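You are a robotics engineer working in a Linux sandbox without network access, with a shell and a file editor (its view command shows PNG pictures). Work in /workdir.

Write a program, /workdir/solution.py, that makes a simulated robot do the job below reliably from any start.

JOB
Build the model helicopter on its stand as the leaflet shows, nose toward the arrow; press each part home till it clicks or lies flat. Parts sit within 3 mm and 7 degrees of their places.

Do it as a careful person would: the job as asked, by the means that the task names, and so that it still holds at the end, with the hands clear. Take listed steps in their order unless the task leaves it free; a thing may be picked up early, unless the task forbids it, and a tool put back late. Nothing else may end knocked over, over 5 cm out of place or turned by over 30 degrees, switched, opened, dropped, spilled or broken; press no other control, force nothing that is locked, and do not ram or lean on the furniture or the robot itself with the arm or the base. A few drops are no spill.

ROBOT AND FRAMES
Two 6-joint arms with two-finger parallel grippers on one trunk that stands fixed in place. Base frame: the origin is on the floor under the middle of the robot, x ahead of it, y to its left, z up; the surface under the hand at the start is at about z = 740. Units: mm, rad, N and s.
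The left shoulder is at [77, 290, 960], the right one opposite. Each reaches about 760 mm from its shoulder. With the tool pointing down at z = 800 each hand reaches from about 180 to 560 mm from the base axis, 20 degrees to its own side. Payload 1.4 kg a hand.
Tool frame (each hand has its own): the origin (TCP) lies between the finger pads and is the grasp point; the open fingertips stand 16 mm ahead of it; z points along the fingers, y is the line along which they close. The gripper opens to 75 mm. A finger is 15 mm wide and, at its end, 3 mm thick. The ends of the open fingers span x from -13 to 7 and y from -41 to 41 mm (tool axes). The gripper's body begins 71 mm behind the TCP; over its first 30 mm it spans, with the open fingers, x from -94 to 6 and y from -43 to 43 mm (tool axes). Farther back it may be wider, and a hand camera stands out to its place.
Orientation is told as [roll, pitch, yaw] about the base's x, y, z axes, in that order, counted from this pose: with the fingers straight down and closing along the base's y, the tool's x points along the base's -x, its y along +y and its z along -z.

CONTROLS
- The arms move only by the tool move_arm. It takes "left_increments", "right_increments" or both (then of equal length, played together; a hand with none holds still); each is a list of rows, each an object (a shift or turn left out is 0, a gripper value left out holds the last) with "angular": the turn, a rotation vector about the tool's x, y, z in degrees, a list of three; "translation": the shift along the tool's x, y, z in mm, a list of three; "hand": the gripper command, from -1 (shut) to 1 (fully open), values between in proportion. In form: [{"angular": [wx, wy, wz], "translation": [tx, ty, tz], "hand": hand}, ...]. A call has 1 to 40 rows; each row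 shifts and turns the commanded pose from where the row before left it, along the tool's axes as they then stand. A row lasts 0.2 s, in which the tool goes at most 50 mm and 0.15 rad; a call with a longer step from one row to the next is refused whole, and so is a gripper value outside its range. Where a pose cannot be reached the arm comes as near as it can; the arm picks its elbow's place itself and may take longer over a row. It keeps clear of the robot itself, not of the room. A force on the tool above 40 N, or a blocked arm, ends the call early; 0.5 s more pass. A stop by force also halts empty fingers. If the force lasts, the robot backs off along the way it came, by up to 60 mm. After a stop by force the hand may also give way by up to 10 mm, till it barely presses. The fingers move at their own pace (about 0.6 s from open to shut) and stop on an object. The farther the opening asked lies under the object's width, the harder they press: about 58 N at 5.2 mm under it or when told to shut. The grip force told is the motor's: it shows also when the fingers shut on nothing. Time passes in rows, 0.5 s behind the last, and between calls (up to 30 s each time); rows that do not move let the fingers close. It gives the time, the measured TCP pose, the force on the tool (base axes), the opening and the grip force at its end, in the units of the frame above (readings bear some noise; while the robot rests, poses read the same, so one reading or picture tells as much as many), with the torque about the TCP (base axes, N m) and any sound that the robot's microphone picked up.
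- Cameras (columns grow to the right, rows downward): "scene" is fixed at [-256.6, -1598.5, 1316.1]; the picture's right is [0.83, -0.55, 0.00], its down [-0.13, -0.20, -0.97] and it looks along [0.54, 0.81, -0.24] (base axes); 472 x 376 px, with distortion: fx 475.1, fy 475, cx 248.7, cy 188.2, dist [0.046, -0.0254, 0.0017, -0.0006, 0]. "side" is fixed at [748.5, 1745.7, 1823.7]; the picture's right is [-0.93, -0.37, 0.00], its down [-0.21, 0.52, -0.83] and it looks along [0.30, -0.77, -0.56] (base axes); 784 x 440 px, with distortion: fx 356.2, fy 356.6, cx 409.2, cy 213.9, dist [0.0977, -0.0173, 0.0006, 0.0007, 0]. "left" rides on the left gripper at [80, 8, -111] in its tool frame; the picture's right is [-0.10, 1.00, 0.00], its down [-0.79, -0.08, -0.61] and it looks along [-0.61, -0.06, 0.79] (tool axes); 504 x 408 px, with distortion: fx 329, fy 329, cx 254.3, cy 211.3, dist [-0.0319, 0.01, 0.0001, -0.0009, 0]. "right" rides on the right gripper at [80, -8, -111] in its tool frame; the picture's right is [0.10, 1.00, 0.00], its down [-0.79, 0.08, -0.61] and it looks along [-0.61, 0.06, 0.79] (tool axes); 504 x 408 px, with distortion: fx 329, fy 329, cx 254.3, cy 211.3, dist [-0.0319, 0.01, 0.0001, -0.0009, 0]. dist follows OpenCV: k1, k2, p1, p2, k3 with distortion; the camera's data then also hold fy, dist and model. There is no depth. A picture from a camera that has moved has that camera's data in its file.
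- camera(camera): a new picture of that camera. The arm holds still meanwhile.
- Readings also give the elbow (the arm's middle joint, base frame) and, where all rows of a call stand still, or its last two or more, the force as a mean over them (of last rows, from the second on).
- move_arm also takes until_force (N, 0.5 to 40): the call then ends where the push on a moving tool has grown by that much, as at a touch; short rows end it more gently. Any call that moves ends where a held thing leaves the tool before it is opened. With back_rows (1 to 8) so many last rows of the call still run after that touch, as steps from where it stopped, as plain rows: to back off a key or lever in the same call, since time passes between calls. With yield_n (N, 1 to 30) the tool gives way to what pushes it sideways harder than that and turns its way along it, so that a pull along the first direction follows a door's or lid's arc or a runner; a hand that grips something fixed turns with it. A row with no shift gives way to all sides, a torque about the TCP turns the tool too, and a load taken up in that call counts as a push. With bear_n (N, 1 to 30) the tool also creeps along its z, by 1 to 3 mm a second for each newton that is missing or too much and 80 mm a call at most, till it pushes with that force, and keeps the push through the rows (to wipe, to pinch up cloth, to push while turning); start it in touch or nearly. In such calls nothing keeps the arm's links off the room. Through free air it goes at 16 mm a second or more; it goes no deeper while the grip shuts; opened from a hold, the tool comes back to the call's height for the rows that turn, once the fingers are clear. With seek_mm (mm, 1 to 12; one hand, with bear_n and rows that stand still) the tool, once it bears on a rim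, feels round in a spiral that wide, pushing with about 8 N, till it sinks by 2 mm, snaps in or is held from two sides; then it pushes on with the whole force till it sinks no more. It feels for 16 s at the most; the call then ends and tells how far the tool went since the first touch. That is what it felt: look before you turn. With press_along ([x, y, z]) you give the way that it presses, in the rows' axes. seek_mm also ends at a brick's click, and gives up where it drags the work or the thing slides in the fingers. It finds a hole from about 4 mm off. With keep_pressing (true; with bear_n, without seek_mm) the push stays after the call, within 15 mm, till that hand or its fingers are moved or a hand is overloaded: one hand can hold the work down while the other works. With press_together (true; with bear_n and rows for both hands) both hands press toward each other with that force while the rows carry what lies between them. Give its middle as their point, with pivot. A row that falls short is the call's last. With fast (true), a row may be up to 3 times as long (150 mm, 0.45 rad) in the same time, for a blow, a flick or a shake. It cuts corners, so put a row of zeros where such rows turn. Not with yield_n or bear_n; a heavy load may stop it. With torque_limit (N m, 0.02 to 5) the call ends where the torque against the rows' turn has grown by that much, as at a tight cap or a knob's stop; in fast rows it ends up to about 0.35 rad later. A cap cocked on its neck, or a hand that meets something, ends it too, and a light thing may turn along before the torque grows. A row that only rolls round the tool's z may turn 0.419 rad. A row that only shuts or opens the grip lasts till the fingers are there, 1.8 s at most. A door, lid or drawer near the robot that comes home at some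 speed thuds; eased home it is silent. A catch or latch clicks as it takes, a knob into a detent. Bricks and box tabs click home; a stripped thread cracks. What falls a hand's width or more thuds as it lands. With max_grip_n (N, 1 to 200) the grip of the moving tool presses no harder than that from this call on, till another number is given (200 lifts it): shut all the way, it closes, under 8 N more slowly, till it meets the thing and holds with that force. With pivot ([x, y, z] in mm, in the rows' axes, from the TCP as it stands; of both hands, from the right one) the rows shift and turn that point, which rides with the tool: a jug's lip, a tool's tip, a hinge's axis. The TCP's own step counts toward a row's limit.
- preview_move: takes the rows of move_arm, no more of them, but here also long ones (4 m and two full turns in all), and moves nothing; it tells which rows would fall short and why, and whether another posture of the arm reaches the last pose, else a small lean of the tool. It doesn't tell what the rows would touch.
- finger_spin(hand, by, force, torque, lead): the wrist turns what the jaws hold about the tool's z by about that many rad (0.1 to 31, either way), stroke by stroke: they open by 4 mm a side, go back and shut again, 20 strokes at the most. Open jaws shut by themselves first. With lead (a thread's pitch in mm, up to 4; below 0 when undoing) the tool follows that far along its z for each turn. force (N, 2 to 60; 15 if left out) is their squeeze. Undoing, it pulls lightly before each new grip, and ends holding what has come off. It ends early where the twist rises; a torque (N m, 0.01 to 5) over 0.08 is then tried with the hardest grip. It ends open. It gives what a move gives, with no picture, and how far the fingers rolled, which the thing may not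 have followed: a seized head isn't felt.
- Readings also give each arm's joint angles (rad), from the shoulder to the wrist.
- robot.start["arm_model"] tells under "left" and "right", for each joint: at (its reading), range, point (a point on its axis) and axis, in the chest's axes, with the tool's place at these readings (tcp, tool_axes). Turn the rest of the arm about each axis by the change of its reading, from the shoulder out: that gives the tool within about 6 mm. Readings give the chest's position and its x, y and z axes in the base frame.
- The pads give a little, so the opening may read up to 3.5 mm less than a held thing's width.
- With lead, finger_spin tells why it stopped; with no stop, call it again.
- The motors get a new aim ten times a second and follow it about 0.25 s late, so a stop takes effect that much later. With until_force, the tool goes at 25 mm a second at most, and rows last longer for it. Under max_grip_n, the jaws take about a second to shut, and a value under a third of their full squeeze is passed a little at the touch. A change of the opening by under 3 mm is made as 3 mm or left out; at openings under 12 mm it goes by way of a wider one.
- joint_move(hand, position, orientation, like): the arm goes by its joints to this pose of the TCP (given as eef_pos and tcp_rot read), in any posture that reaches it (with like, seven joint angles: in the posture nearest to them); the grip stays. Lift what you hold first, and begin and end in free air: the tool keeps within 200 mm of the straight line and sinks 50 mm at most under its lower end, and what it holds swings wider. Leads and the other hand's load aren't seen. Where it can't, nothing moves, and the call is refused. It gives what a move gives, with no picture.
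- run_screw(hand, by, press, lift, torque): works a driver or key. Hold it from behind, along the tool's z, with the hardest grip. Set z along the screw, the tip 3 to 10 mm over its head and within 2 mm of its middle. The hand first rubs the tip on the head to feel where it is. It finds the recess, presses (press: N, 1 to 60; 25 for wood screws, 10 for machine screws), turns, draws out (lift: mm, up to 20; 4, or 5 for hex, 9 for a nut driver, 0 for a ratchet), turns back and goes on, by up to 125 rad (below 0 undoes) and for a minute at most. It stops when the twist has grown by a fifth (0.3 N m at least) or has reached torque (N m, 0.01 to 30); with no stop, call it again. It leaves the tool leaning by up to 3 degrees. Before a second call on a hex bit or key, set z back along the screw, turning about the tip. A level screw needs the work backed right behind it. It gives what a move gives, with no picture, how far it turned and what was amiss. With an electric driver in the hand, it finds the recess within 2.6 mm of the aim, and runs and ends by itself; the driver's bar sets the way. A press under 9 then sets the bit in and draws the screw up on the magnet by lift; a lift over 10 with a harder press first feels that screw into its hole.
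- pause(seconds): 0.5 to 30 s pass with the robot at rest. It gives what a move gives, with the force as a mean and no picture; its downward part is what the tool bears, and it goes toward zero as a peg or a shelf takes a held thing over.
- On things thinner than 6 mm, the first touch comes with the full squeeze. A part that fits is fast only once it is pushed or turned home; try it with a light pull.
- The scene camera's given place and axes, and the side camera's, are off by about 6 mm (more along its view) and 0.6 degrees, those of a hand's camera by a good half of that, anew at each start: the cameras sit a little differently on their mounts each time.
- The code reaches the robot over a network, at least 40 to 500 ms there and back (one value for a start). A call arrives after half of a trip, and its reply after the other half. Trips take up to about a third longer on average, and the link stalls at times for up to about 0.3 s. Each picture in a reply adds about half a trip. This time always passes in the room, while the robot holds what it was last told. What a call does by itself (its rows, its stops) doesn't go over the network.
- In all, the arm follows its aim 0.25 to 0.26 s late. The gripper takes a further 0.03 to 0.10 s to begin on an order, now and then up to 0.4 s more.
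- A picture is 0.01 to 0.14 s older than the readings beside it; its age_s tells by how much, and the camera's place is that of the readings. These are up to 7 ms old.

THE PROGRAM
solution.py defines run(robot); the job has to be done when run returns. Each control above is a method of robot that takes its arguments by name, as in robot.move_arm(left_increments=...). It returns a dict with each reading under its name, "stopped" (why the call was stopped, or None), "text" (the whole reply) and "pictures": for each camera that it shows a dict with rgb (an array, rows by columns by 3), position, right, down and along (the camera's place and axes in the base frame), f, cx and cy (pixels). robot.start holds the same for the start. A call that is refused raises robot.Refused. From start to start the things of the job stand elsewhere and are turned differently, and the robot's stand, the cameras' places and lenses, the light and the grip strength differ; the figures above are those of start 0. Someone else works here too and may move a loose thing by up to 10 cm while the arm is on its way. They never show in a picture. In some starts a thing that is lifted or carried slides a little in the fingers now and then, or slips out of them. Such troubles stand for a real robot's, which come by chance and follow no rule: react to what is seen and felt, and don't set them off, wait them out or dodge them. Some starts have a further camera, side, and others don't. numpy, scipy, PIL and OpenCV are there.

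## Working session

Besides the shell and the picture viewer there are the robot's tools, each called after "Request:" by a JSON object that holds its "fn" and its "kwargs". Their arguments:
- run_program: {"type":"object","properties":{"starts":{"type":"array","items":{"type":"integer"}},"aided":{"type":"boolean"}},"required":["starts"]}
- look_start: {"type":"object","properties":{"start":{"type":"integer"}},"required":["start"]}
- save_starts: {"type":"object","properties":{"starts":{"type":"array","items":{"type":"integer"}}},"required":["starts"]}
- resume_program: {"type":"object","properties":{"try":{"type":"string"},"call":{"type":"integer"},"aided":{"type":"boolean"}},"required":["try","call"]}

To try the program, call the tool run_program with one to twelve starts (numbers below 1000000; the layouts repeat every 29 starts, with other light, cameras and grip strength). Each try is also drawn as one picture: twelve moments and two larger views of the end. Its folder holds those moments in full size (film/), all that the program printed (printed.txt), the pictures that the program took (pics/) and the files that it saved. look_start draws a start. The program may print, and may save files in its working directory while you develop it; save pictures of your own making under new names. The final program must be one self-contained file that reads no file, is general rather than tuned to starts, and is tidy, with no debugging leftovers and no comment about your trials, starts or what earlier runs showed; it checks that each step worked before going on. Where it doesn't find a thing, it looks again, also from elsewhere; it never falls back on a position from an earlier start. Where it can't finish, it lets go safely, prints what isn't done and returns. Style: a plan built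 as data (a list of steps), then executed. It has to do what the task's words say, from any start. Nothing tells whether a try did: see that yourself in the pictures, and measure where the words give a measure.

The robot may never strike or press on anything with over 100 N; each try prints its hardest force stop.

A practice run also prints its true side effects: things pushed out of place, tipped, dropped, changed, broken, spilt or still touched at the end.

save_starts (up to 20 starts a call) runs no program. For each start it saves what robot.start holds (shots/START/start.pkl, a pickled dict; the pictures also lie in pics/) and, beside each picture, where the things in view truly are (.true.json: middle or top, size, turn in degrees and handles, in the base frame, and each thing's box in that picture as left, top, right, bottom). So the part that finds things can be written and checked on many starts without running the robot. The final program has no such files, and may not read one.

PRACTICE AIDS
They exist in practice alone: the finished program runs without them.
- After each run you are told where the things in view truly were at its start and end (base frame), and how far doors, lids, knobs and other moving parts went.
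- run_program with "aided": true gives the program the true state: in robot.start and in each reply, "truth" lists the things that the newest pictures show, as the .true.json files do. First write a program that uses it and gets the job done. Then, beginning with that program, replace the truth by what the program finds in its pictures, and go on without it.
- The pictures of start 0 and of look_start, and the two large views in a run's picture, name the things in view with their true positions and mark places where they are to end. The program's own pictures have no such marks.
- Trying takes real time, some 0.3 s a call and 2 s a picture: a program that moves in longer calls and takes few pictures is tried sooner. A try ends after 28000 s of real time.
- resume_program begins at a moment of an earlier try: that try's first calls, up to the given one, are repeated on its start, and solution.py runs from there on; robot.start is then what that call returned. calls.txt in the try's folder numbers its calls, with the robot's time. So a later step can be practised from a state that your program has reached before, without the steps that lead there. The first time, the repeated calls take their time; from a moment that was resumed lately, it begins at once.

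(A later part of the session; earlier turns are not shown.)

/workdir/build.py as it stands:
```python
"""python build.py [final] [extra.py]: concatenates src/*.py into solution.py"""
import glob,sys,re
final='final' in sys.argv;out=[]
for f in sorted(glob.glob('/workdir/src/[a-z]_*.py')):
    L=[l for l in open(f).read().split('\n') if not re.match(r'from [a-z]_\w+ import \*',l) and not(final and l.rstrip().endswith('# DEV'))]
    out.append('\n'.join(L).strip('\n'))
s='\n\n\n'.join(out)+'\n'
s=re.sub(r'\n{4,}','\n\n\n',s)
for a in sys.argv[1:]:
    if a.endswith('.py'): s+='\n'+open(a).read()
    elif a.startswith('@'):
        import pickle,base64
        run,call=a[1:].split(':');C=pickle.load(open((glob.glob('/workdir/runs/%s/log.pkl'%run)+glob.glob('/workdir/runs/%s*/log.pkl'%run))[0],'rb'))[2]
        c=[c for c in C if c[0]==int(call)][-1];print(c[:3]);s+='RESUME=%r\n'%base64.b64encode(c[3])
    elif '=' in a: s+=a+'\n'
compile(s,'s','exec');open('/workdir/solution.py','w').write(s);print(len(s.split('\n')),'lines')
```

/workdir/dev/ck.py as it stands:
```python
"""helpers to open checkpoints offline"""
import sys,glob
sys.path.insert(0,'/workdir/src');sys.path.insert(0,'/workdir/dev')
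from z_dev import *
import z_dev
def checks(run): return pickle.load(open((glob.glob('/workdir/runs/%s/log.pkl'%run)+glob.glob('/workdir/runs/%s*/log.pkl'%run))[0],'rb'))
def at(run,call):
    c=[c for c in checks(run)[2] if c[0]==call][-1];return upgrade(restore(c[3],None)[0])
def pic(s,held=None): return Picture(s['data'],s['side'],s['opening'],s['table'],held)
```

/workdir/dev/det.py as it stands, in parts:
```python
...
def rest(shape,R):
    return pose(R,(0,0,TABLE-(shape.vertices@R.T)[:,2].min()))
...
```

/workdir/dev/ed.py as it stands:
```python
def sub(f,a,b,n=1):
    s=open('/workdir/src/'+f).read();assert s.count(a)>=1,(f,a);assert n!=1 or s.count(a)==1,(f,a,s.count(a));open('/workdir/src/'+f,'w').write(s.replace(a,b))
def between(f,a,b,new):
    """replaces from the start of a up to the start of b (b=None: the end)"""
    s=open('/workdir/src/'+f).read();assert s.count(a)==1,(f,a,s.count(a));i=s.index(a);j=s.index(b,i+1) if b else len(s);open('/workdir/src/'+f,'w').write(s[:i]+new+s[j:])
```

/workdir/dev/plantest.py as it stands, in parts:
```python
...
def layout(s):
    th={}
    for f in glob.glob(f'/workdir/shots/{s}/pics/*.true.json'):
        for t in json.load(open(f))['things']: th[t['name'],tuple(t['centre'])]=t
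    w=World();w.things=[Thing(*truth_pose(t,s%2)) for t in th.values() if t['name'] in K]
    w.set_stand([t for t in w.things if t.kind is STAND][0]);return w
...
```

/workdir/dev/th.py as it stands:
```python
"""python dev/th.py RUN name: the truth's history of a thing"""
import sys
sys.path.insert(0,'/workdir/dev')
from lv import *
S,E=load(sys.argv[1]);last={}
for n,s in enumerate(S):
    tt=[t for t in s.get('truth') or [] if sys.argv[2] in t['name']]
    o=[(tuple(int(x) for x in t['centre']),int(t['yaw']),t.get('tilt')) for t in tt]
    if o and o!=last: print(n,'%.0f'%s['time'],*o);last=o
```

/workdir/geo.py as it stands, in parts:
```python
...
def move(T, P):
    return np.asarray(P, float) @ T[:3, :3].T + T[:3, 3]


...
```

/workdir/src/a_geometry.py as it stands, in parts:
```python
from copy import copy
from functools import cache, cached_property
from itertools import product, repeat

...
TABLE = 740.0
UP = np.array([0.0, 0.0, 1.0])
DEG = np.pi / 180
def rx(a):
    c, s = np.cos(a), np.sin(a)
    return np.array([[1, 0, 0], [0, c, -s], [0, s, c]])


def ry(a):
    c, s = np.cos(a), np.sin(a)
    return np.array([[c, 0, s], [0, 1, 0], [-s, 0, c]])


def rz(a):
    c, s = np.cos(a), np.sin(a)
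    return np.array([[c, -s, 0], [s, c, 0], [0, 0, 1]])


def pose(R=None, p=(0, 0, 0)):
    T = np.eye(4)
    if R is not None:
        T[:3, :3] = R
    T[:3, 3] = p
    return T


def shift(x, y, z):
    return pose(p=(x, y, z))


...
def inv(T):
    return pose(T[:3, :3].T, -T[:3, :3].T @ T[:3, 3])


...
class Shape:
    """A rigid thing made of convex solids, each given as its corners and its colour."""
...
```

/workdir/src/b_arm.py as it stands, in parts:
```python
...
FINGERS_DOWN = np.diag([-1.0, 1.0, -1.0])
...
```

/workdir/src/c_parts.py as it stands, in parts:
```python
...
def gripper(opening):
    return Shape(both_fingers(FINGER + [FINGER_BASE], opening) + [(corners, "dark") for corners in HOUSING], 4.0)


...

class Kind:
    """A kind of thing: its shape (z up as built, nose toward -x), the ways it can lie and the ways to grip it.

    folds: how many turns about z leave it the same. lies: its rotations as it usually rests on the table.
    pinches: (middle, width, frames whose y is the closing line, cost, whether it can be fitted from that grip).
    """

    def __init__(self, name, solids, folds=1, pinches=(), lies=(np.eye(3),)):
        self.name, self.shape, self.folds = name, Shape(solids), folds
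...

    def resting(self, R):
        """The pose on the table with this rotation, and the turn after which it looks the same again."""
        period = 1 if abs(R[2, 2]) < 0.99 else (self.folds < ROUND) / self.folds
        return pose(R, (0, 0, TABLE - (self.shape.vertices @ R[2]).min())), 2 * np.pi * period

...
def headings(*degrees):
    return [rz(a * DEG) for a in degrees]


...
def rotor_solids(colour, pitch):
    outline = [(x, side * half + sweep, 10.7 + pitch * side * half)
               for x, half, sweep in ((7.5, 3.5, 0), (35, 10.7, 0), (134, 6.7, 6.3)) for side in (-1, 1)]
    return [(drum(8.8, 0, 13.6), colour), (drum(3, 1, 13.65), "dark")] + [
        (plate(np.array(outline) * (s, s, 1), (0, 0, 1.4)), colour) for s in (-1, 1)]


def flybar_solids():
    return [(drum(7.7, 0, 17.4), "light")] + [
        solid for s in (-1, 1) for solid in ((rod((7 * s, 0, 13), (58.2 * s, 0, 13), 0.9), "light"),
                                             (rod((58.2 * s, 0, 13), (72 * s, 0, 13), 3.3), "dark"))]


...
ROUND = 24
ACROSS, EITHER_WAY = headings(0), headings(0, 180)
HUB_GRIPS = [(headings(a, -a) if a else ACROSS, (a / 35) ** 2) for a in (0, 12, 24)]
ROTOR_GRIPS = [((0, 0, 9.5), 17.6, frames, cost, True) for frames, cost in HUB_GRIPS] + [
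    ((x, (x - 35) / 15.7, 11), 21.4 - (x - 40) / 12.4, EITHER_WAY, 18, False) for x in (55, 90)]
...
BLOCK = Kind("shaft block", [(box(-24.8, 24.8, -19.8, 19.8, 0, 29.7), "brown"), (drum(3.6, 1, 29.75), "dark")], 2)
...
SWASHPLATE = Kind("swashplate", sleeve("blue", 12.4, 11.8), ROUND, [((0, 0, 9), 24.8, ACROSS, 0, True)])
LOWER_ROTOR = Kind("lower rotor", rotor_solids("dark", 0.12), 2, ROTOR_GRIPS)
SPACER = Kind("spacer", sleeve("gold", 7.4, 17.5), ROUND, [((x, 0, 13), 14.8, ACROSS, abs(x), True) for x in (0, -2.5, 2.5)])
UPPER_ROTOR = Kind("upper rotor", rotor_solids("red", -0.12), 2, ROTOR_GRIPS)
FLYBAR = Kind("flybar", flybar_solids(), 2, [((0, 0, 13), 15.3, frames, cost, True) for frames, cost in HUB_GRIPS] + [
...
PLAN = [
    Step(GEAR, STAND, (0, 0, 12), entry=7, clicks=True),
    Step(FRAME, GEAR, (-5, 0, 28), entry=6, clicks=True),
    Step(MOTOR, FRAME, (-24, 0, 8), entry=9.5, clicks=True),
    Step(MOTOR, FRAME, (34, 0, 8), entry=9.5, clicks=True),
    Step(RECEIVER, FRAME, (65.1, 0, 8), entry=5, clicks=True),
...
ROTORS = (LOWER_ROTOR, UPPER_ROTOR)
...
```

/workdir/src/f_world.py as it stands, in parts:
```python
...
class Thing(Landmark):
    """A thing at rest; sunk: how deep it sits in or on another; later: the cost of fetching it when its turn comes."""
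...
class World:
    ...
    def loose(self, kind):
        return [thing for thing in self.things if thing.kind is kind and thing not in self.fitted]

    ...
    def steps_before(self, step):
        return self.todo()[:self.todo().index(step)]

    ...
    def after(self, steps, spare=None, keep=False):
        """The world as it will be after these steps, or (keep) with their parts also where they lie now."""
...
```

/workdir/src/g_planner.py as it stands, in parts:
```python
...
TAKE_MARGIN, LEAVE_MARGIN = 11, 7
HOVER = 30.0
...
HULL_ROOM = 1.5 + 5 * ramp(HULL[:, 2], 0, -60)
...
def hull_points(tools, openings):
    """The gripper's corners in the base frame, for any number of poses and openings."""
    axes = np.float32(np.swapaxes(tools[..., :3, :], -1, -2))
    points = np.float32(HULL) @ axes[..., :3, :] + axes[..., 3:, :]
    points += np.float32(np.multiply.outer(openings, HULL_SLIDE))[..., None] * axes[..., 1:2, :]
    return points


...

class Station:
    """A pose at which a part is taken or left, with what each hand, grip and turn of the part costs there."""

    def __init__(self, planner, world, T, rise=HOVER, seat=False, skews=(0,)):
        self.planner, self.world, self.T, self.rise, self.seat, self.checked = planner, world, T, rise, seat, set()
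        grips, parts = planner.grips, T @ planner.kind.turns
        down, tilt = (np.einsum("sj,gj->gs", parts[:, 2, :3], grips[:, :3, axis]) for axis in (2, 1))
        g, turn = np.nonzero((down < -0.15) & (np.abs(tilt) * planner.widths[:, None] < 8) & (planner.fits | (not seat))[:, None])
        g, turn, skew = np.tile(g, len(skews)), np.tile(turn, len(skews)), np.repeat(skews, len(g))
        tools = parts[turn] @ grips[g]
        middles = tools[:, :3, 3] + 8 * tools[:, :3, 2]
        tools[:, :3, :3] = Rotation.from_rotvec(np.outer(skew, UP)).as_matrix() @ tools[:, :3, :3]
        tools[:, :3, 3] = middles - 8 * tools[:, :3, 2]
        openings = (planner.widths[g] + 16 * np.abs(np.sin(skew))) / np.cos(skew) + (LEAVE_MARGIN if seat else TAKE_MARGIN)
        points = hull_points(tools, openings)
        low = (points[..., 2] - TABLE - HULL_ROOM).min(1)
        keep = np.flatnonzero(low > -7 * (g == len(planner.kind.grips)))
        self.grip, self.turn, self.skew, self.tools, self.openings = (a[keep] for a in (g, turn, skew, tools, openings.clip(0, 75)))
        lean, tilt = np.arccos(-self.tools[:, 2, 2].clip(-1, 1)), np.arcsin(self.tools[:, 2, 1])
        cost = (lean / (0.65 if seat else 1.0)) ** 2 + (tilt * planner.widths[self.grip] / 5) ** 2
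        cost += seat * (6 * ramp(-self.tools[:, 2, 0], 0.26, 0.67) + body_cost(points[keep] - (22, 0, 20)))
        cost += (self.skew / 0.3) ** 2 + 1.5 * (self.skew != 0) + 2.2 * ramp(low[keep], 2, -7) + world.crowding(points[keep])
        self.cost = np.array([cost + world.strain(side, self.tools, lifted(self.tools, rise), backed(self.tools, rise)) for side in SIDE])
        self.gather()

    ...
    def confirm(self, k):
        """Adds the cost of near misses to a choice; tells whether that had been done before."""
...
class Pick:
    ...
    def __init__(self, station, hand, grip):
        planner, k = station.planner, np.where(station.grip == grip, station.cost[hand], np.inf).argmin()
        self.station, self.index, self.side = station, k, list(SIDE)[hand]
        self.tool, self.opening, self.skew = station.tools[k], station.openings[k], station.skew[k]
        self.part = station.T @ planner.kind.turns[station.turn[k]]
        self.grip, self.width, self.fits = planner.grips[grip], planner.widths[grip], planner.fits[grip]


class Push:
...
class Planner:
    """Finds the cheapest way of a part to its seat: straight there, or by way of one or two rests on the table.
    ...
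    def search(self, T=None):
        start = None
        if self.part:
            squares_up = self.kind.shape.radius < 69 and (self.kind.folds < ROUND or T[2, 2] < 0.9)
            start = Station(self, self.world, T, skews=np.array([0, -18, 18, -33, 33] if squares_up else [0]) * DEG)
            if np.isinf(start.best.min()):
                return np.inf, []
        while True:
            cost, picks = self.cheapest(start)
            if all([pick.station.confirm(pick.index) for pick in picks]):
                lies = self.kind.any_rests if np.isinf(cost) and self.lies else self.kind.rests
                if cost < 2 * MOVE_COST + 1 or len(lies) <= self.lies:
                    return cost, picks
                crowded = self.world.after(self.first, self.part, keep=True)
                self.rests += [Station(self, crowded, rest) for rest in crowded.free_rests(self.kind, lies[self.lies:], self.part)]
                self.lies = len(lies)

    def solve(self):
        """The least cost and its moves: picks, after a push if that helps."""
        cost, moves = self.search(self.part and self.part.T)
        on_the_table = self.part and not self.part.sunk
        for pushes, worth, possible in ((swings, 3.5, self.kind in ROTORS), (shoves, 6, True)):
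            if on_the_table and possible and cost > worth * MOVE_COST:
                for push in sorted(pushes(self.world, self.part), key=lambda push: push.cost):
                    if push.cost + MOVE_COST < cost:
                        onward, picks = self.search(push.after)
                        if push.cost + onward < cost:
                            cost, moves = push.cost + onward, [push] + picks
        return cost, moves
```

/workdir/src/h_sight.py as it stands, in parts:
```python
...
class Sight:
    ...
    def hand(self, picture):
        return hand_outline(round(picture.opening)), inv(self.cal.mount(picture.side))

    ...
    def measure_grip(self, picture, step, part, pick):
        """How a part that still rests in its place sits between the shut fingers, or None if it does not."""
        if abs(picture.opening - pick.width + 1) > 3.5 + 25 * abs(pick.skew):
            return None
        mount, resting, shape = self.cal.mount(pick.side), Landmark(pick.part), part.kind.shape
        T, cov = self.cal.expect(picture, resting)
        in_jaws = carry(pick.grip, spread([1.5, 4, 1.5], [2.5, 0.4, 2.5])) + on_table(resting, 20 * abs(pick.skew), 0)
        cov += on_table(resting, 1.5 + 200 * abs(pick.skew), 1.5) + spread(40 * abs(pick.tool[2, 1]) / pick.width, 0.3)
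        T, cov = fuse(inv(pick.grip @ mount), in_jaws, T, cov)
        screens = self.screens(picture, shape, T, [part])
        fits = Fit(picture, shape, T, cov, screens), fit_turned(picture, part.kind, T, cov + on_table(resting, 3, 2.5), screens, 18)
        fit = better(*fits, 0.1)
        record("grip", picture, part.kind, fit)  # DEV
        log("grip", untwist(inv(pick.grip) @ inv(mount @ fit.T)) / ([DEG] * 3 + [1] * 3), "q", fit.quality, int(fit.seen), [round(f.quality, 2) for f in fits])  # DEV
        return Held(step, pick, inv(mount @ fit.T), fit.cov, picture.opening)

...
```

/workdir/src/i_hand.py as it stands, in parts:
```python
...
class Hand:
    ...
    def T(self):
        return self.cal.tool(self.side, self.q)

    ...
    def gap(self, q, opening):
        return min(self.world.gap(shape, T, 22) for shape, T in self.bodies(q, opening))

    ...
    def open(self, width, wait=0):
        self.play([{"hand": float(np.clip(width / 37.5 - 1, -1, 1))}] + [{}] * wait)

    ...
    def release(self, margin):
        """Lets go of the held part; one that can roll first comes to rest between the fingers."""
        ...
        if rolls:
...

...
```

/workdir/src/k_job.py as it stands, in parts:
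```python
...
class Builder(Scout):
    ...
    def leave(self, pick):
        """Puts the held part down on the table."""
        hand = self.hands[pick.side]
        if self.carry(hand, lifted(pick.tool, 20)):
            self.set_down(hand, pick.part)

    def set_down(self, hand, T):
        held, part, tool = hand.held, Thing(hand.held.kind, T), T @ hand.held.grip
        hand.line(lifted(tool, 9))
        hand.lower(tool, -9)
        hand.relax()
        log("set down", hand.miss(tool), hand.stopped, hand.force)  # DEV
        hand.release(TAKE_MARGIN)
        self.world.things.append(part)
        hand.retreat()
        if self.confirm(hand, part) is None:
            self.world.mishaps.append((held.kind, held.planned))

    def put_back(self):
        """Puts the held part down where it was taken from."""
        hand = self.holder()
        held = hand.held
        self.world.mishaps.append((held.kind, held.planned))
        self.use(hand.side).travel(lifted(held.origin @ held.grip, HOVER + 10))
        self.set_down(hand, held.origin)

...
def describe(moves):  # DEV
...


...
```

```bash
cd /workdir; python - <<'E'
import sys;sys.path.insert(0,'dev')
from ed import *
between('c_parts.py','ROTOR_GRIPS = ','STAND = ','')
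sub('c_parts.py','''def flybar_solids():''','''def rotor_pinches(pitch):
    """The hub across the blades; its base along them, to turn a fallen rotor over; and a blade's faces at either edge."""
    pinches = [((0, 0, 9.5), 17.6, frames, cost, True) for frames, cost in HUB_GRIPS] + [((0, 0, 2), 17.6, headings(90), 1, False)]
    for x, side, (A, cost) in product((55, 80, 105), (-1, 1), zip(EITHER_WAY, (2, 0))):
        edge = side * (8.7 - (x - 35) / 24.7)
        pinches.append(((x, edge + (x - 35) / 15.7, 10.7 + pitch * edge), 1.4, [rx(pitch - side * 90 * DEG) @ A], cost + x / 80, False))
    return pinches


def flybar_solids():''')
sub('c_parts.py','rotor_solids("dark", 0.12), 2, ROTOR_GRIPS','rotor_solids("dark", 0.12), 2, rotor_pinches(0.12)')
sub('c_parts.py','rotor_solids("red", -0.12), 2, ROTOR_GRIPS','rotor_solids("red", -0.12), 2, rotor_pinches(-0.12)')
between('g_planner.py','class Station:','        points = hull_points(tools, openings)','''def skews(kind, T, taking):
    """The turns, as rotation vectors, that the shutting jaws may give a resting part.

    A rotor tips on its hub as a blade is pinched, and tips back when let go; a short part that is taken squares up.
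    """
    if kind in ROTORS and T[2, 2] > 0.9:
        return np.outer((0, -24, 24, -31, 31, -38, 38), T[:3, 0]) * DEG
    if taking and kind.shape.radius < 69 and (kind.folds < ROUND or T[2, 2] < 0.9):
        return np.outer((0, -18, 18, -33, 33), UP) * DEG
    return np.zeros((1, 3))


class Station:
    """A pose at which a part is taken or left, with what each hand, grip and turn of the part costs there."""

    def __init__(self, planner, world, T, rise=HOVER, seat=False, taking=False):
        self.planner, self.world, self.T, self.rise, self.seat, self.checked = planner, world, T, rise, seat, set()
        kind, grips, parts = planner.kind, planner.grips, T @ planner.kind.turns
        turns = Rotation.from_rotvec(np.zeros((1, 3)) if seat else skews(kind, T, taking))
        R = turns.as_matrix()
        down, tilt = (np.einsum("saj,gj->gsa", R[:, 2] @ parts[:, :3, :3], grips[:, :3, axis]) for axis in (2, 1))
        g, turn, a = np.nonzero((down < -0.15) & (np.abs(tilt).T * planner.widths < 8).T & (planner.fits | (not seat))[:, None, None])
        tools, skew, heights = parts[turn] @ grips[g], turns.magnitude()[a], (move(T, kind.shape.vertices) @ R[:, 2].T).min(0)
        middles = tools[:, :3, 3] + 8 * tools[:, :3, 2]
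        middles[:, 2] = (middles * R[a, 2]).sum(1) + heights[0] - heights[a]
        tools[:, :3, :3] = R[a] @ tools[:, :3, :3]
        tools[:, :3, 3] = middles - 8 * tools[:, :3, 2]
        openings = (planner.widths[g] + 16 * np.sin(skew)) / np.cos(skew) + (LEAVE_MARGIN if seat else TAKE_MARGIN)
''')
sub('g_planner.py','''        self.part = station.T @ planner.kind.turns[station.turn[k]]
        self.grip, self.width, self.fits = planner.grips[grip], planner.widths[grip], planner.fits[grip]
''','''        self.grip, self.width, self.fits = planner.grips[grip], planner.widths[grip], planner.fits[grip]
        self.part = self.tool @ inv(self.grip)
''')
sub('g_planner.py','''            squares_up = self.kind.shape.radius < 69 and (self.kind.folds < ROUND or T[2, 2] < 0.9)
            start = Station(self, self.world, T, skews=np.array([0, -18, 18, -33, 33] if squares_up else [0]) * DEG)
''','''            start = Station(self, self.world, T, taking=True)
''')
sub('g_planner.py','''        for pushes, worth, possible in ((swings, 3.5, self.kind in ROTORS), (shoves, 6, True)):''','''        for pushes, worth, possible in ((shoves, 6, True),):''')
sub('h_sight.py','abs(pick.skew)','pick.skew',0)
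sub('k_job.py','''            self.set_down(hand, pick.part)

    def set_down(self, hand, T):
        held, part, tool = hand.held, Thing(hand.held.kind, T), T @ hand.held.grip
''','''            self.set_down(hand, pick.part, pick.station.T, pick.opening - pick.width)

    def set_down(self, hand, T, rest, margin):
        """Lowers the held part to a pose on the table and lets go; it is then looked for where it should come to rest."""
        held, part, tool = hand.held, Thing(hand.held.kind, rest), T @ hand.held.grip
''')
sub('k_job.py','hand.release(TAKE_MARGIN)','hand.release(margin)')
sub('k_job.py','self.set_down(hand, held.origin)','self.set_down(hand, held.origin, held.origin, TAKE_MARGIN)')
E
cat > dev/rot2.py <<'E'
import sys;sys.path.insert(0,'/workdir/dev')
from plantest import *
for s in (map(int,sys.argv[1:]) if sys.argv[1:] else range(29)):
    w=layout(s);o=[];t0=time.time()
    if s in (12,28) and not w.loose(BLOCK): w.things.append(Thing(BLOCK,pose(rz(np.pi/2),(622,-130,740))))
    for k in ROTORS:
        for t in w.loose(k):
            t.T=shift(12,0,0)@t.T
            st=[x for x in PLAN if x.kind is k][0]
            c,m=Planner(w.after(w.steps_before(st),t),st,t).solve();o.append('%.0f %s'%(c,describe(m)))
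    print(s,'%ds'%(time.time()-t0),' | '.join(o),flush=True)
E
OMP_NUM_THREADS=1 python dev/rot2.py 28 12 27 5 6 17 19 22 0 1
```

```text
28 6s 23 l+65/t59s24w1 l+65/t59s24w1 l+14w17 l+14w17 | 29 r+45/t-45s37w1 r+52/t-52s31w1 l-10w17 l-10w17
12 3s 20 l+62/t59s24w1 l+62/t59s24w1 l+14w17 l+14w17 | 24 r-59/t59s24w1 r-59/t59s23w1 l-10w17 l-10w17
27 3s 21 r-59/t59s24w1 r-59/t59s24w1 r+4w17 r+4w17 | 21 r+59/t-59s24w1 r+52/t-52s31w1 r+4w17 r+4w17
5 3s 21 l+63/t59s24w1 l+63/t59s24w1 r+14w17 r+14w17 | 23 r+52/t-52s31w1 r+52/t-52s31w1 r-10w17 r-10w17
6 3s 22 l-45/t45s38w1 l-59/t59s24w1 l+14w17 l+14w17 | 20 r+60/t-59s24w1 r+60/t-59s23w1 l-4w17 l-4w17
17 2s 20 l-59/t59s24w1 l-59/t59s23w1 l-4w17 l-4w17 | 21 r-60/t-59s24w1 r-53/t-52s31w1 l+10w17 l+10w17
19 11s 22 l+65/t59s24w1 l+65/t59s24w1 r-14w17 r-14w17 | 27 r-45/t-45s37w1 r-59/t-59s24w1 r+19w17 r+19w17
22 1s 20 l-59/t59s23w1 l-59/t59s23w1 r+14w17 r+14w17 | 11 r+40w17 r+40w17 l+10w17 l+10w17
0 2s 13 l+45w17 l+45w17 r-14w17 r-14w17 | 24 r+45/t-45s37w1 r+59/t-59s24w1 r+19w17 r+19w17
1 2s 12 l+45w17 l+45w17 l+14w17 l+14w17 | 24 r+65/t-59s24w1 r+65/t-59s23w1 l+14w17 l+14w17
```

```bash
cd /workdir; python build.py @034_start28:721
```

```text
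(721, 10, False)
2353 lines
```

Request:
{"fn": "resume_program", "kwargs": {"try": "034_start28", "call": 721, "aided": true}}

```text
start 28: the program ran to its end; ended at 1778 s after 230 calls; force stops 0; side effects: none; picture: runs/035_start28/film.png
truly, at the start (base frame, mm): building stand middle [541.0, 156.0, 749.0], turned -90.0 degrees; flight battery middle [495.0, 504.0, 749.0], turned 149.0 degrees; swashplate middle [437.0, -39.0, 746.0], turned -67.0 degrees; lower rotor middle [674.0, 259.0, 747.0], turned -91.0 degrees; rotor spacer middle [483.0, 21.0, 749.0], turned -87.0 degrees; upper rotor middle [710.0, -64.0, 747.0], turned -105.0 degrees; landing gear middle [353.0, 257.0, 757.0], turned -60.0 degrees; helicopter frame middle [408.0, 400.0, 758.0], turned -164.0 degrees; motor middle [418.0, 120.0, 749.0], turned -25.0 degrees; motor middle [518.0, -114.0, 749.0], turned 147.0 degrees; main shaft middle [517.0, -192.0, 756.0], turned 120.0 degrees; receiver middle [532.0, -66.0, 749.0], turned -92.0 degrees; tail boom middle [317.0, 68.0, 757.0], turned 132.0 degrees; canopy middle [598.0, 572.0, 761.0], turned 125.0 degrees; flybar middle [628.0, 92.0, 749.0], turned -87.0 degrees; dust cover middle [315.0, -600.0, 779.0], turned -90.0 degrees
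truly, at the end (base frame, mm): building stand middle [541.0, 156.0, 749.0], turned -90.0 degrees; flight battery middle [543.0, 230.0, 797.0], turned -91.0 degrees; swashplate middle [541.0, 156.0, 838.0], turned -70.0 degrees; lower rotor middle [541.0, 156.0, 851.0], turned -32.0 degrees; rotor spacer middle [541.0, 156.0, 867.0], turned -74.0 degrees; upper rotor middle [710.0, -64.0, 747.0], turned -105.0 degrees; landing gear middle [541.0, 156.0, 769.0], turned 89.0 degrees; helicopter frame middle [541.0, 161.0, 798.0], turned -91.0 degrees; motor middle [540.0, 127.0, 806.0], turned -151.0 degrees; motor middle [541.0, 185.0, 806.0], turned 102.0 degrees; main shaft middle [541.0, 156.0, 846.0], turned 45.0 degrees; receiver middle [539.0, 96.0, 797.0], turned 89.0 degrees; tail boom middle [537.0, 10.0, 813.0], turned -91.0 degrees; canopy middle [543.0, 247.0, 810.0], turned -90.0 degrees; flybar middle [318.0, -130.0, 749.0], turned -150.0 degrees; dust cover middle [315.0, -600.0, 779.0], turned -90.0 degrees
Stopped: no way was found to bring the upper rotor to its place
Not done: fit the upper rotor; fit the flybar
241 MB, cpu 62, time 1778, calls 951, pictures 55
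```

```bash
cd /workdir; python dev/sm.py 035_start28 | cut -c1-330; python dev/th.py 035_start28 "lower rotor"; cat > dev/t22.py <<'E'
import sys;sys.path.insert(0,'/workdir/dev')
from ck import *
np.set_printoptions(precision=1,suppress=True,linewidth=200)
run='034_start28'
st=[s for s in PLAN if s.kind is UPPER_ROTOR][0]
b=at(run,721);w=b.world;p=w.loose(UPPER_ROTOR)[0]
P=Planner(w,st,p);S=Station(P,w,p.T,taking=True)
print(b.cal.errors['right'][:6]/DEG)
for k in np.argsort(S.cost[1])[:400]:
    c0=S.cost[1,k]
    if np.isinf(c0): break
    S.confirm(k)
    if k%7==0: print('%.1f %.1f'%(c0,S.cost[1,k]),P.grips[S.grip[k]][:3,3],S.skew[k]/DEG,S.tools[k][:3,3],S.tools[k][:3,2]*100,w.gap(gripper(24),S.tools[k],9,p))
print(np.isfinite(S.cost).sum(1))
E
OMP_NUM_THREADS=1 python dev/t22.py | cut -c1-200 | tail -30
```

```text
##### 035_start28
1324/721 lower rotor l+65/t59s23w1 l+59/t52s31w1 l+19w17 l+19w17: q0.61
1358/733 lower rotor l+57/t49s37w0 l+19w17 l+19w17: SLID(0.04 0.36 80 [0 -8.4 -4.8 11.5 -0.4 12.3])
1374/738 lower rotor: {not there} {find lower rotor 0.02 [642.9 350.5 753.6]} {find lower rotor 0.02 [637.5 358 753.6]} {find lower rotor 0.31 0.31 0.19 0.11 0.16 0.26 0.05 0.09 0.11 0.08 0.05 0.12 0.14 0.09 [67} {search lower rotor} {find lower rotor 0.66 0.65 0.39 0.40 0.28 0.39 0.26 0.40 0.40 0.40 0.28 0.36 0.33 0.32 [67}
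1438/758 lower rotor l+45w17 l+45w17 l+19w17 l+19w17: q0.81
1476/786 lower rotor l+45w16 l+19w17 l+19w17: {route cost 5.37 0.5}
1508/802 lower rotor l+19w17 l+19w17: q0.84
1530/816 lower rotor l+20w16: |57 L1 s2 P8 h1.8 R[0.4 0.4 -0.8 -2.3 0.5 2] q 0.70 0.86
1580/853 spacer l-14w14 l-14w14: q0.69
1611/868 spacer l-15w13: |33 s0 P8 h0.3 R[0.1 -0.1 0 -0.3 -0.1 0.4] q 0.74 0.79
1657/901 upper rotor: {TROUBLE no way was found to bring the upper rotor to its place} {search upper rotor} {find upper rotor 0.34 0.13 0.14 0.08 0.09 0.09 0.07 0.40 0.25 0.07 0.08 0.10 0.20 0.08 [73}
1688/901 upper rotor: {TROUBLE no way was found to bring the upper rotor to its place} {search upper rotor} {find upper rotor 0.32 0.12 0.18 0.04 0.07 0.09 0.08 0.27 0.06 0.20 0.26 0.00 0.10 0.06 [72}
1716/913 upper rotor: {TROUBLE no way was found to bring the upper rotor to its place} {search upper rotor} {find upper rotor 0.24 0.14 0.09 0.08 0.15 0.06 0.02 0.27 0.27 0.20 0.00 0.06 0.09 0.07 [73}
1745/926 upper rotor: {TROUBLE no way was found to bring the upper rotor to its place} {search upper rotor} {find upper rotor 0.22 0.15 0.17 0.07 0.16 0.08 0.07 0.20 0.19 0.22 0.27 0.01 0.09 0.06 [74}
1772/938 upper rotor: {TROUBLE no way was found to bring the upper rotor to its place}
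0 1343 ((674, 259, 747), -91, 0)
2 1356 ((675, 259, 747), -96, 1)
3 1370 ((675, 259, 747), -96, 0)
5 1404 ((660, 253, 747), -70, 0)
16 1474 ((659, 253, 747), -65, 2)
17 1493 ((335, -34, 800), 0, 2)
18 1495 ((357, -31, 766), 1, 2)
19 1508 ((358, -28, 747), 2, 0)
23 1535 ((536, 182, 950), -28, 0)
24 1537 ((542, 157, 921), -31, 1)
25 1580 ((541, 156, 851), -32, 0)
[-0.8 -0.9 -0.  -2.5 -1.5  0.9]
4.9 inf [ 61.  -16.9  12.9] 24.000000000000014 [ 690.2 -120.8  762.3] [ 86.3  23.9 -44.4] -14.160402565618899
5.1 inf [ 57.2 -14.8  12.6] 24.000000000000014 [ 693.5 -118.   761.1] [ 86.8  -1.6 -49.6] -10.565791386914071
5.2 inf [ 86.  -14.3  12.8] 24.000000000000014 [ 684.7 -145.4  761.1] [ 86.3  23.9 -44.4] -11.821212085182356
5.6 inf [ 79.  -15.9  13. ] 24.000000000000014 [ 685.6 -138.3  761.9] [ 78.4 -35.3 -51.1] -14.349342935383568
5.7 inf [ 81.  -15.9  13. ] 24.000000000000014 [ 685.  -140.2  761.9] [ 83.9 -18.8 -51.1] -14.349342935383568
5.8 inf [ 60.1 -17.4  12.9] 31.000000000000018 [ 690.5 -120.   764.6] [ 81.2  17.5 -55.6] -9.768828264465572
5.9 inf [ 56.  -18.5  13.1] 24.000000000000014 [ 690.4 -115.7  763.1] [ 83.9 -18.8 -51.1] -13.731245938585442
6.1 inf [ 56.5 -14.9  12.6] 31.000000000000018 [ 694.1 -117.4  763.1] [ 79.2  -8.1 -60.5] -6.326342051406996
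6.2 inf [ 85.1 -14.8  12.8] 31.000000000000018 [ 685.1 -144.5  763.2] [ 81.2  17.5 -55.6] -8.557278603910113
6.9 inf [ 82.1 -15.7  12.9] 31.000000000000018 [ 685.3 -141.4  763.8] [ 79.2  -8.1 -60.5] -8.453893530001025
6.9 inf [107.1 -13.1  12.8] 31.000000000000018 [ 679.8 -166.   762.3] [ 79.2  -8.1 -60.5] -6.567838197659448
7.0 inf [ 57.1 -18.3  13.1] 31.000000000000018 [ 690.7 -116.9  765.2] [ 79.2  -8.1 -60.5] -8.580884450946392
7.1 inf [ 57.2 -14.8  12.6] 31.000000000000018 [ 694.  -118.1  763. ] [ 80.5   0.5 -59.3] -12.149255244556112
7.2 inf [ 59.1 -17.8  13. ] 38.00000000000003 [ 691.1 -119.1  766.6] [ 74.   11.4 -66.3] -3.366080455921594
7.5 inf [ 84.1 -15.2  12.9] 38.00000000000003 [ 685.7 -143.7  764.9] [ 74.   11.4 -66.3] -6.432268273787969
8.3 inf [48.1 18.9  8.6] 38.00000000000003 [722.7 -16.7 763.8] [ 84.7  32.3 -42.3] -14.129254462044967
8.6 inf [ 58.1 -18.1  13. ] 38.00000000000003 [ 691.2 -118.1  766.9] [ 73.1   2.9 -68.2] -3.586195591286426
8.6 inf [ 58.6 -14.3  12.6] 38.00000000000003 [ 694.5 -119.8  764.1] [ 74.3  19.8 -63.9] -9.308690192806669
[114   0]
```

```bash
cd /workdir; head -24 runs/035_start28/log.txt | cut -c1-200; python dev/lv.py 035_start28 0-5 bright
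```

```text
 1324 CHECK 721
 1324 == lower rotor l+65/t59s23w1 l+59/t52s31w1 l+19w17 l+19w17
 1355 down [ 0.7 -0.3 -0.9] None [-1.7 -0.2  0.8]
 1356 shut [-0.1  0.  -0.1] width 0.0 1.4 [-0.6 -0.4  0.4]
 1356 grip [-4.   2.1  1.2  2.3  1.6  2. ] q 0.61 78 [np.float64(0.5), np.float64(0.61)]
 1358 CHECK 733
 1358 == lower rotor l+57/t49s37w0 l+19w17 l+19w17
 1374    held q 0.04 0.36 80 [ 0.  -8.4 -4.8 11.5 -0.4 12.3]
 1374 slid
 1374 CHECK 738
 1374 == lower rotor 
 1400 set down [-2.9 -0.1  1.9] None [1.6 0.7 0.1]
 1404 not there
 1404 find lower rotor 0.02 [642.9 350.5 753.6]
 1404 find lower rotor 0.02 [637.5 358.  753.6]
 1412 find lower rotor 0.31 0.31 0.19 0.11 0.16 0.26 0.05 0.09 0.11 0.08 0.05 0.12 0.14 0.09 [674.  250.1 740. ]
 1412 CHECK 758
 1412 search lower rotor
 1438 find lower rotor 0.66 0.65 0.39 0.40 0.28 0.39 0.26 0.40 0.40 0.40 0.28 0.36 0.33 0.32 [675.9 252.2 740. ]
 1438 == lower rotor l+45w17 l+45w17 l+19w17 l+19w17
 1472 down [-0.5  0.5  0.1] None [-1.7 -0.3  0.1]
 1474 shut [0.  0.6 1.1] width 16.2 17.6 [ 2.2  0.2 -0.1]
 1474 grip [ 4.5 -0.4  4.7  0.2  1.   0.8] q 0.81 202 [np.float64(0.18), np.float64(0.81)]
 1476 CHECK 786
```

View /workdir/v/a.png

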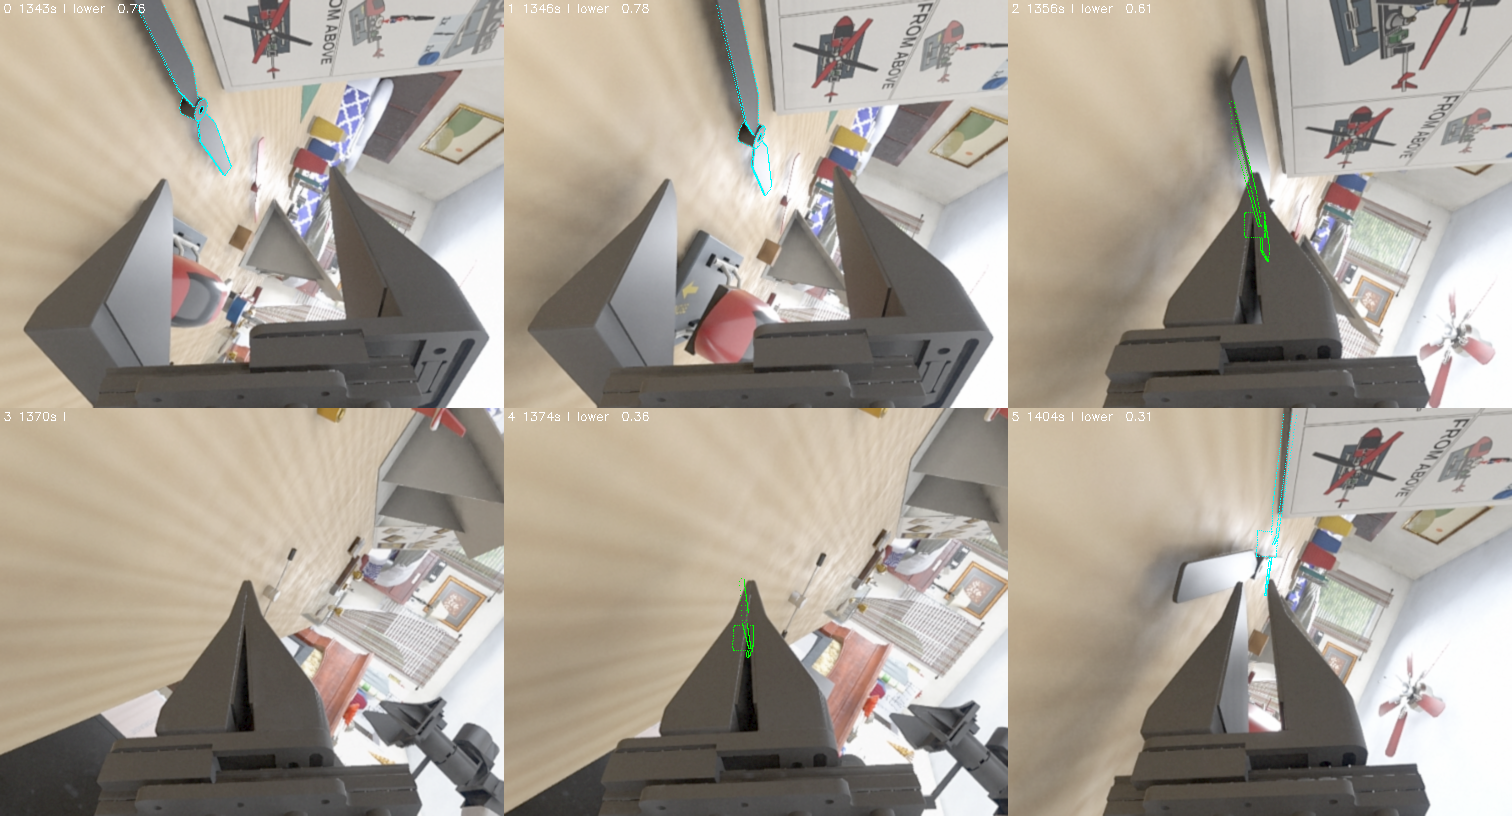

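```bash
cd /workdir; cat > dev/t23.py <<'E'
import sys;sys.path.insert(0,'/workdir/dev')
from ck import *
np.set_printoptions(precision=1,suppress=True,linewidth=200)
def show(p,pick):
    T=inv(p.T)@pick.tool;o=pick.opening/2
    print(describe([pick]),'opening %.1f'%pick.opening,'z',T[:3,2]*100,'y',T[:3,1]*100)
    for s in (-1,1):
        tips=move(T,np.array([[5.3,s*o,16],[-5.6,s*o,16]]));x=abs(tips[:,0]).mean();sg=np.sign(tips[0,0])
        print('  tips',tips.ravel(),'blade edges y',sg*((x-35)/15.7+np.array([-1,1])*(10.7-(x-35)/24.7)))
if __name__=='__main__':
    b=at('034_start28',721);w=b.world;p=w.loose(LOWER_ROTOR)[0];st=[s for s in PLAN if s.kind is LOWER_ROTOR][0]
    c,m=Planner(w,st,p).solve();show(p,m[0])
E
OMP_NUM_THREADS=1 python dev/t23.py
```

```text
l+65/t59s23w1 opening 19.7 z [-57.4 -70.3 -42. ] y [ -0.  -51.3  85.8]
  tips [82.   9.8  6.4 73.1 15.2  9.6] blade edges y [-6.3 11.7]
  tips [82.  -0.3 23.3 73.1  5.1 26.5] blade edges y [-6.3 11.7]
```

```bash
cd /workdir; python - <<'E'
import sys;sys.path.insert(0,'dev')
from ed import *
between('c_parts.py','    for x, side, (A, cost) in product','    return pinches','''    for x, side, inset, (A, cost) in product((50, 75, 100, 122), (-1, 1), (3.5, 5.5), zip(EITHER_WAY, (0.5, 0))):
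        y = side * (10.7 - (x - 35) / 24.7 - inset)
        pinches.append(((x, y + (x - 35) / 15.7, 10.7 + pitch * y), 1.4, [rx(pitch - side * 90 * DEG) @ A],
                        cost + x / 80 + 4 / inset, False))
''')
sub('g_planner.py','openings = (planner.widths[g] + 16 * np.sin(skew)) / np.cos(skew) + (LEAVE_MARGIN if seat else TAKE_MARGIN)','''openings = (planner.widths[g] + (9 if kind in ROTORS else 16) * np.sin(skew)) / np.cos(skew)
        openings += LEAVE_MARGIN if seat else TAKE_MARGIN''')
E
cat > dev/t23.py <<'E'
import sys;sys.path.insert(0,'/workdir/dev')
from ck import *
np.set_printoptions(precision=1,suppress=True,linewidth=200)
def show(p,pick):
    T=inv(p.T)@pick.tool;o=pick.opening/2
    print(describe([pick]),'opening %.1f'%pick.opening,'z',T[:3,2]*100,'y',T[:3,1]*100)
    for s in (-1,1):
        tips=move(T,np.array([[5.3,s*o,16],[-5.6,s*o,16]]));x=abs(tips[:,0]).mean();sg=np.sign(tips[0,0])
        print('  tips',tips.ravel(),'blade edges y',sg*((x-35)/15.7+np.array([-1,1])*(10.7-(x-35)/24.7)))
if __name__=='__main__':
    b=at('034_start28',721);w=b.world
    for k in ROTORS:
        p=w.loose(k)[0];st=[s for s in PLAN if s.kind is k][0];t0=time.time()
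        c,m=Planner(w.after(w.steps_before(st),p),st,p).solve();print(c,describe(m),time.time()-t0)
        if m: show(p,m[0])
E
OMP_NUM_THREADS=1 python dev/t23.py
```

```text
27.04089766086168 l-59/t-59s23w1 l-59/t-59s24w1 l+19w17 l+19w17 42.91804623603821
l-59/t-59s23w1 opening 16.5 z [-17.4 -84.5 -50.5] y [ -0.   51.3 -85.8]
  tips [116.1   0.9  22.  126.8  -0.7  21.1] blade edges y [-1.7 12.7]
  tips [116.1   9.4   7.8 126.8   7.8   6.9] blade edges y [-1.7 12.7]
28.058090027508946 r-52/t52s31w1 r-59/t59s23w1 l-14w17 l-14w17 5.511630058288574
r-52/t52s31w1 opening 18.0 z [  8.7 -78.6 -61.2] y [ -0.  -61.4  78.9]
  tips [-116.4    1.7    3.9 -127.2    1.     3.3] blade edges y [  1.7 -12.7]
  tips [-116.4   -9.4   18.1 -127.2  -10.1   17.5] blade edges y [  1.7 -12.7]
```

```bash
cd /workdir; head -13 src/a_geometry.py; python - <<'E'
import sys;sys.path.insert(0,'dev')
from ed import *
sub('a_geometry.py','from copy import','from collections import namedtuple\nfrom copy import')
between('c_parts.py','class Kind:','    def resting','''# A place to grip a part: frames have their y along the closing line, about which the fingers may lean by so many
# degrees; depths say how far short of the middle the tool point stops; fits, whether the part can be fitted so.
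Pinch = namedtuple("Pinch", "middle width frames cost fits lean depths", defaults=(150, (5, 8.5, 12)))


class Kind:
    """A kind of thing: its shape (z up as built, nose toward -x), the ways it can lie and the ways to grip it.

    folds: how many turns about z leave it the same. lies: its rotations as it usually rests on the table.
    """

    def __init__(self, name, solids, folds=1, pinches=(), lies=(np.eye(3),)):
        self.name, self.shape, self.folds = name, Shape(solids), folds
        self.turns = np.array([pose(rz(2 * np.pi * i / folds)) for i in range(folds)])
        self.rests = [self.resting(R) for R in lies]
        self.grips = [(pose(A, p.middle) @ pose(ry(lean * DEG) @ FINGERS_DOWN) @ shift(0, 0, -depth), p.width,
                       p.cost + 0.12 * (depth - 5), p.fits)
                      for p in starmap(Pinch, pinches) for A in p.frames for depth in p.depths
                      for lean in range(-p.lean, p.lean + 1, 5)]

''')
between('c_parts.py','    for x, side, inset, (A, cost)','    return pinches','''    for x, side, (A, cost) in product((50, 75, 100, 122), (-1, 1), zip(EITHER_WAY, (0.5, 0))):
        y = side * (10.7 - (x - 35) / 24.7)
        pinches.append(((x, y + (x - 35) / 15.7, 10.7 + pitch * y), 1.4, [rx(pitch - side * 90 * DEG) @ A],
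                        cost + x / 80, False, 25, (7.5, 9.5)))
''')
between('g_planner.py','        tools, skew, heights = ','        self.grip, self.turn','''        tools, skew, tipped = parts[turn] @ grips[g], turns.magnitude()[a], R[a, 2, 2] < 0.99
        middles = tools[:, :3, 3] + 8 * tools[:, :3, 2]
        tools[:, :3, :3] = R[a] @ tools[:, :3, :3]
        tools[:, :3, 3] = middles - 8 * tools[:, :3, 2] + (5 * tipped * np.sign(tools[:, 2, 1]))[:, None] * tools[:, :3, 1]
        openings = np.where(tipped, planner.widths[g] + 4, (planner.widths[g] + 16 * np.sin(skew)) / np.cos(skew))
        openings += LEAVE_MARGIN if seat else TAKE_MARGIN
        points = hull_points(tools, openings)
        low = (points[..., 2] - TABLE - HULL_ROOM).min(1)
        keep = np.flatnonzero(low > -7 * (g == len(kind.grips)) - tipped)
''')
sub('g_planner.py',"""g, turn, a = np.nonzero((down < -0.15) & (np.abs(tilt).T * planner.widths < 8).T & (planner.fits | (not seat))[:, None, None])""","""usable = (planner.fits | (not seat))[:, None] & ((planner.widths[:, None] < 3) | (R[:, 2, 2] > 0.99))
        g, turn, a = np.nonzero((down < -0.15) & (np.abs(tilt) * planner.widths[:, None, None] < 8) & usable[:, None])""")
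import re
s=open('src/a_geometry.py').read();s=s.replace('from itertools import product, repeat','from itertools import product, repeat, starmap');open('src/a_geometry.py','w').write(s)
E
OMP_NUM_THREADS=1 python dev/t23.py
```

```text
from copy import copy
from functools import cache, cached_property
from itertools import product, repeat

import cv2
import numpy as np
from scipy import ndimage
from scipy.spatial import ConvexHull
from scipy.spatial.transform import Rotation

import pickle, time  # DEV
np.set_printoptions(precision=1, suppress=True, linewidth=220)  # DEV
EVENTS, CLOCK, QUIET, OUT = [], [0.0], [False], [None]  # DEV
23.72268699090779 l-59/t-59s23w1 l-59/t-59s24w1 l+19w17 l+19w17 2.7026665210723877
l-59/t-59s23w1 opening 16.4 z [-17.4 -84.5 -50.5] y [ -0.   51.3 -85.8]
  tips [115.7   1.4  19.5 126.4  -0.2  18.5] blade edges y [-1.7 12.7]
  tips [115.7   9.9   5.4 126.4   8.2   4.4] blade edges y [-1.7 12.7]
25.2451692754574 r-52/t52s31w1 r-59/t59s23w1 l-14w17 l-14w17 1.7799890041351318
r-52/t52s31w1 opening 16.4 z [ 17.4 -77.7 -60.5] y [ -0.  -61.4  78.9]
  tips [-115.7   -0.4    4.9 -126.4   -1.9    3.8] blade edges y [  1.7 -12.7]
  tips [-115.7  -10.5   17.9 -126.4  -12.    16.7] blade edges y [  1.7 -12.7]
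```

```bash
cd /workdir; python build.py @034_start28:721
```

```text
(721, 10, False)
2360 lines
```

Request:
{"fn": "resume_program", "kwargs": {"try": "034_start28", "call": 721, "aided": true}}

```text
start 28: the program ran to its end; ended at 1731 s after 231 calls; force stops 0; side effects: none; picture: runs/036_start28/film.png
truly, at the start (base frame, mm): building stand middle [541.0, 156.0, 749.0], turned -90.0 degrees; flight battery middle [495.0, 504.0, 749.0], turned 149.0 degrees; swashplate middle [437.0, -39.0, 746.0], turned -67.0 degrees; lower rotor middle [674.0, 259.0, 747.0], turned -91.0 degrees; rotor spacer middle [483.0, 21.0, 749.0], turned -87.0 degrees; upper rotor middle [710.0, -64.0, 747.0], turned -105.0 degrees; landing gear middle [353.0, 257.0, 757.0], turned -60.0 degrees; helicopter frame middle [408.0, 400.0, 758.0], turned -164.0 degrees; motor middle [418.0, 120.0, 749.0], turned -25.0 degrees; motor middle [518.0, -114.0, 749.0], turned 147.0 degrees; main shaft middle [517.0, -192.0, 756.0], turned 120.0 degrees; receiver middle [532.0, -66.0, 749.0], turned -92.0 degrees; tail boom middle [317.0, 68.0, 757.0], turned 132.0 degrees; canopy middle [598.0, 572.0, 761.0], turned 125.0 degrees; flybar middle [628.0, 92.0, 749.0], turned -87.0 degrees; dust cover middle [315.0, -600.0, 779.0], turned -90.0 degrees
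truly, at the end (base frame, mm): building stand middle [541.0, 156.0, 749.0], turned -90.0 degrees; flight battery middle [543.0, 230.0, 797.0], turned -91.0 degrees; swashplate middle [541.0, 156.0, 838.0], turned -69.0 degrees; lower rotor middle [541.0, 156.0, 851.0], turned 150.0 degrees; rotor spacer middle [541.0, 156.0, 867.0], turned -76.0 degrees; upper rotor middle [541.0, 156.0, 883.0], turned -118.0 degrees; landing gear middle [541.0, 156.0, 769.0], turned 89.0 degrees; helicopter frame middle [541.0, 161.0, 798.0], turned -91.0 degrees; motor middle [540.0, 127.0, 806.0], turned -151.0 degrees; main shaft middle [541.0, 156.0, 846.0], turned 45.0 degrees; receiver middle [539.0, 96.0, 797.0], turned 89.0 degrees; tail boom middle [537.0, 10.0, 813.0], turned -91.0 degrees; canopy middle [543.0, 247.0, 810.0], turned -90.0 degrees; flybar middle [541.0, 156.0, 900.0], turned -91.0 degrees; dust cover middle [315.0, -600.0, 779.0], turned -90.0 degrees; new comb middle [476.0, -605.0, 756.0], turned -90.0 degrees
The helicopter is built.
174 MB, cpu 26, time 1731, calls 952, pictures 35
```

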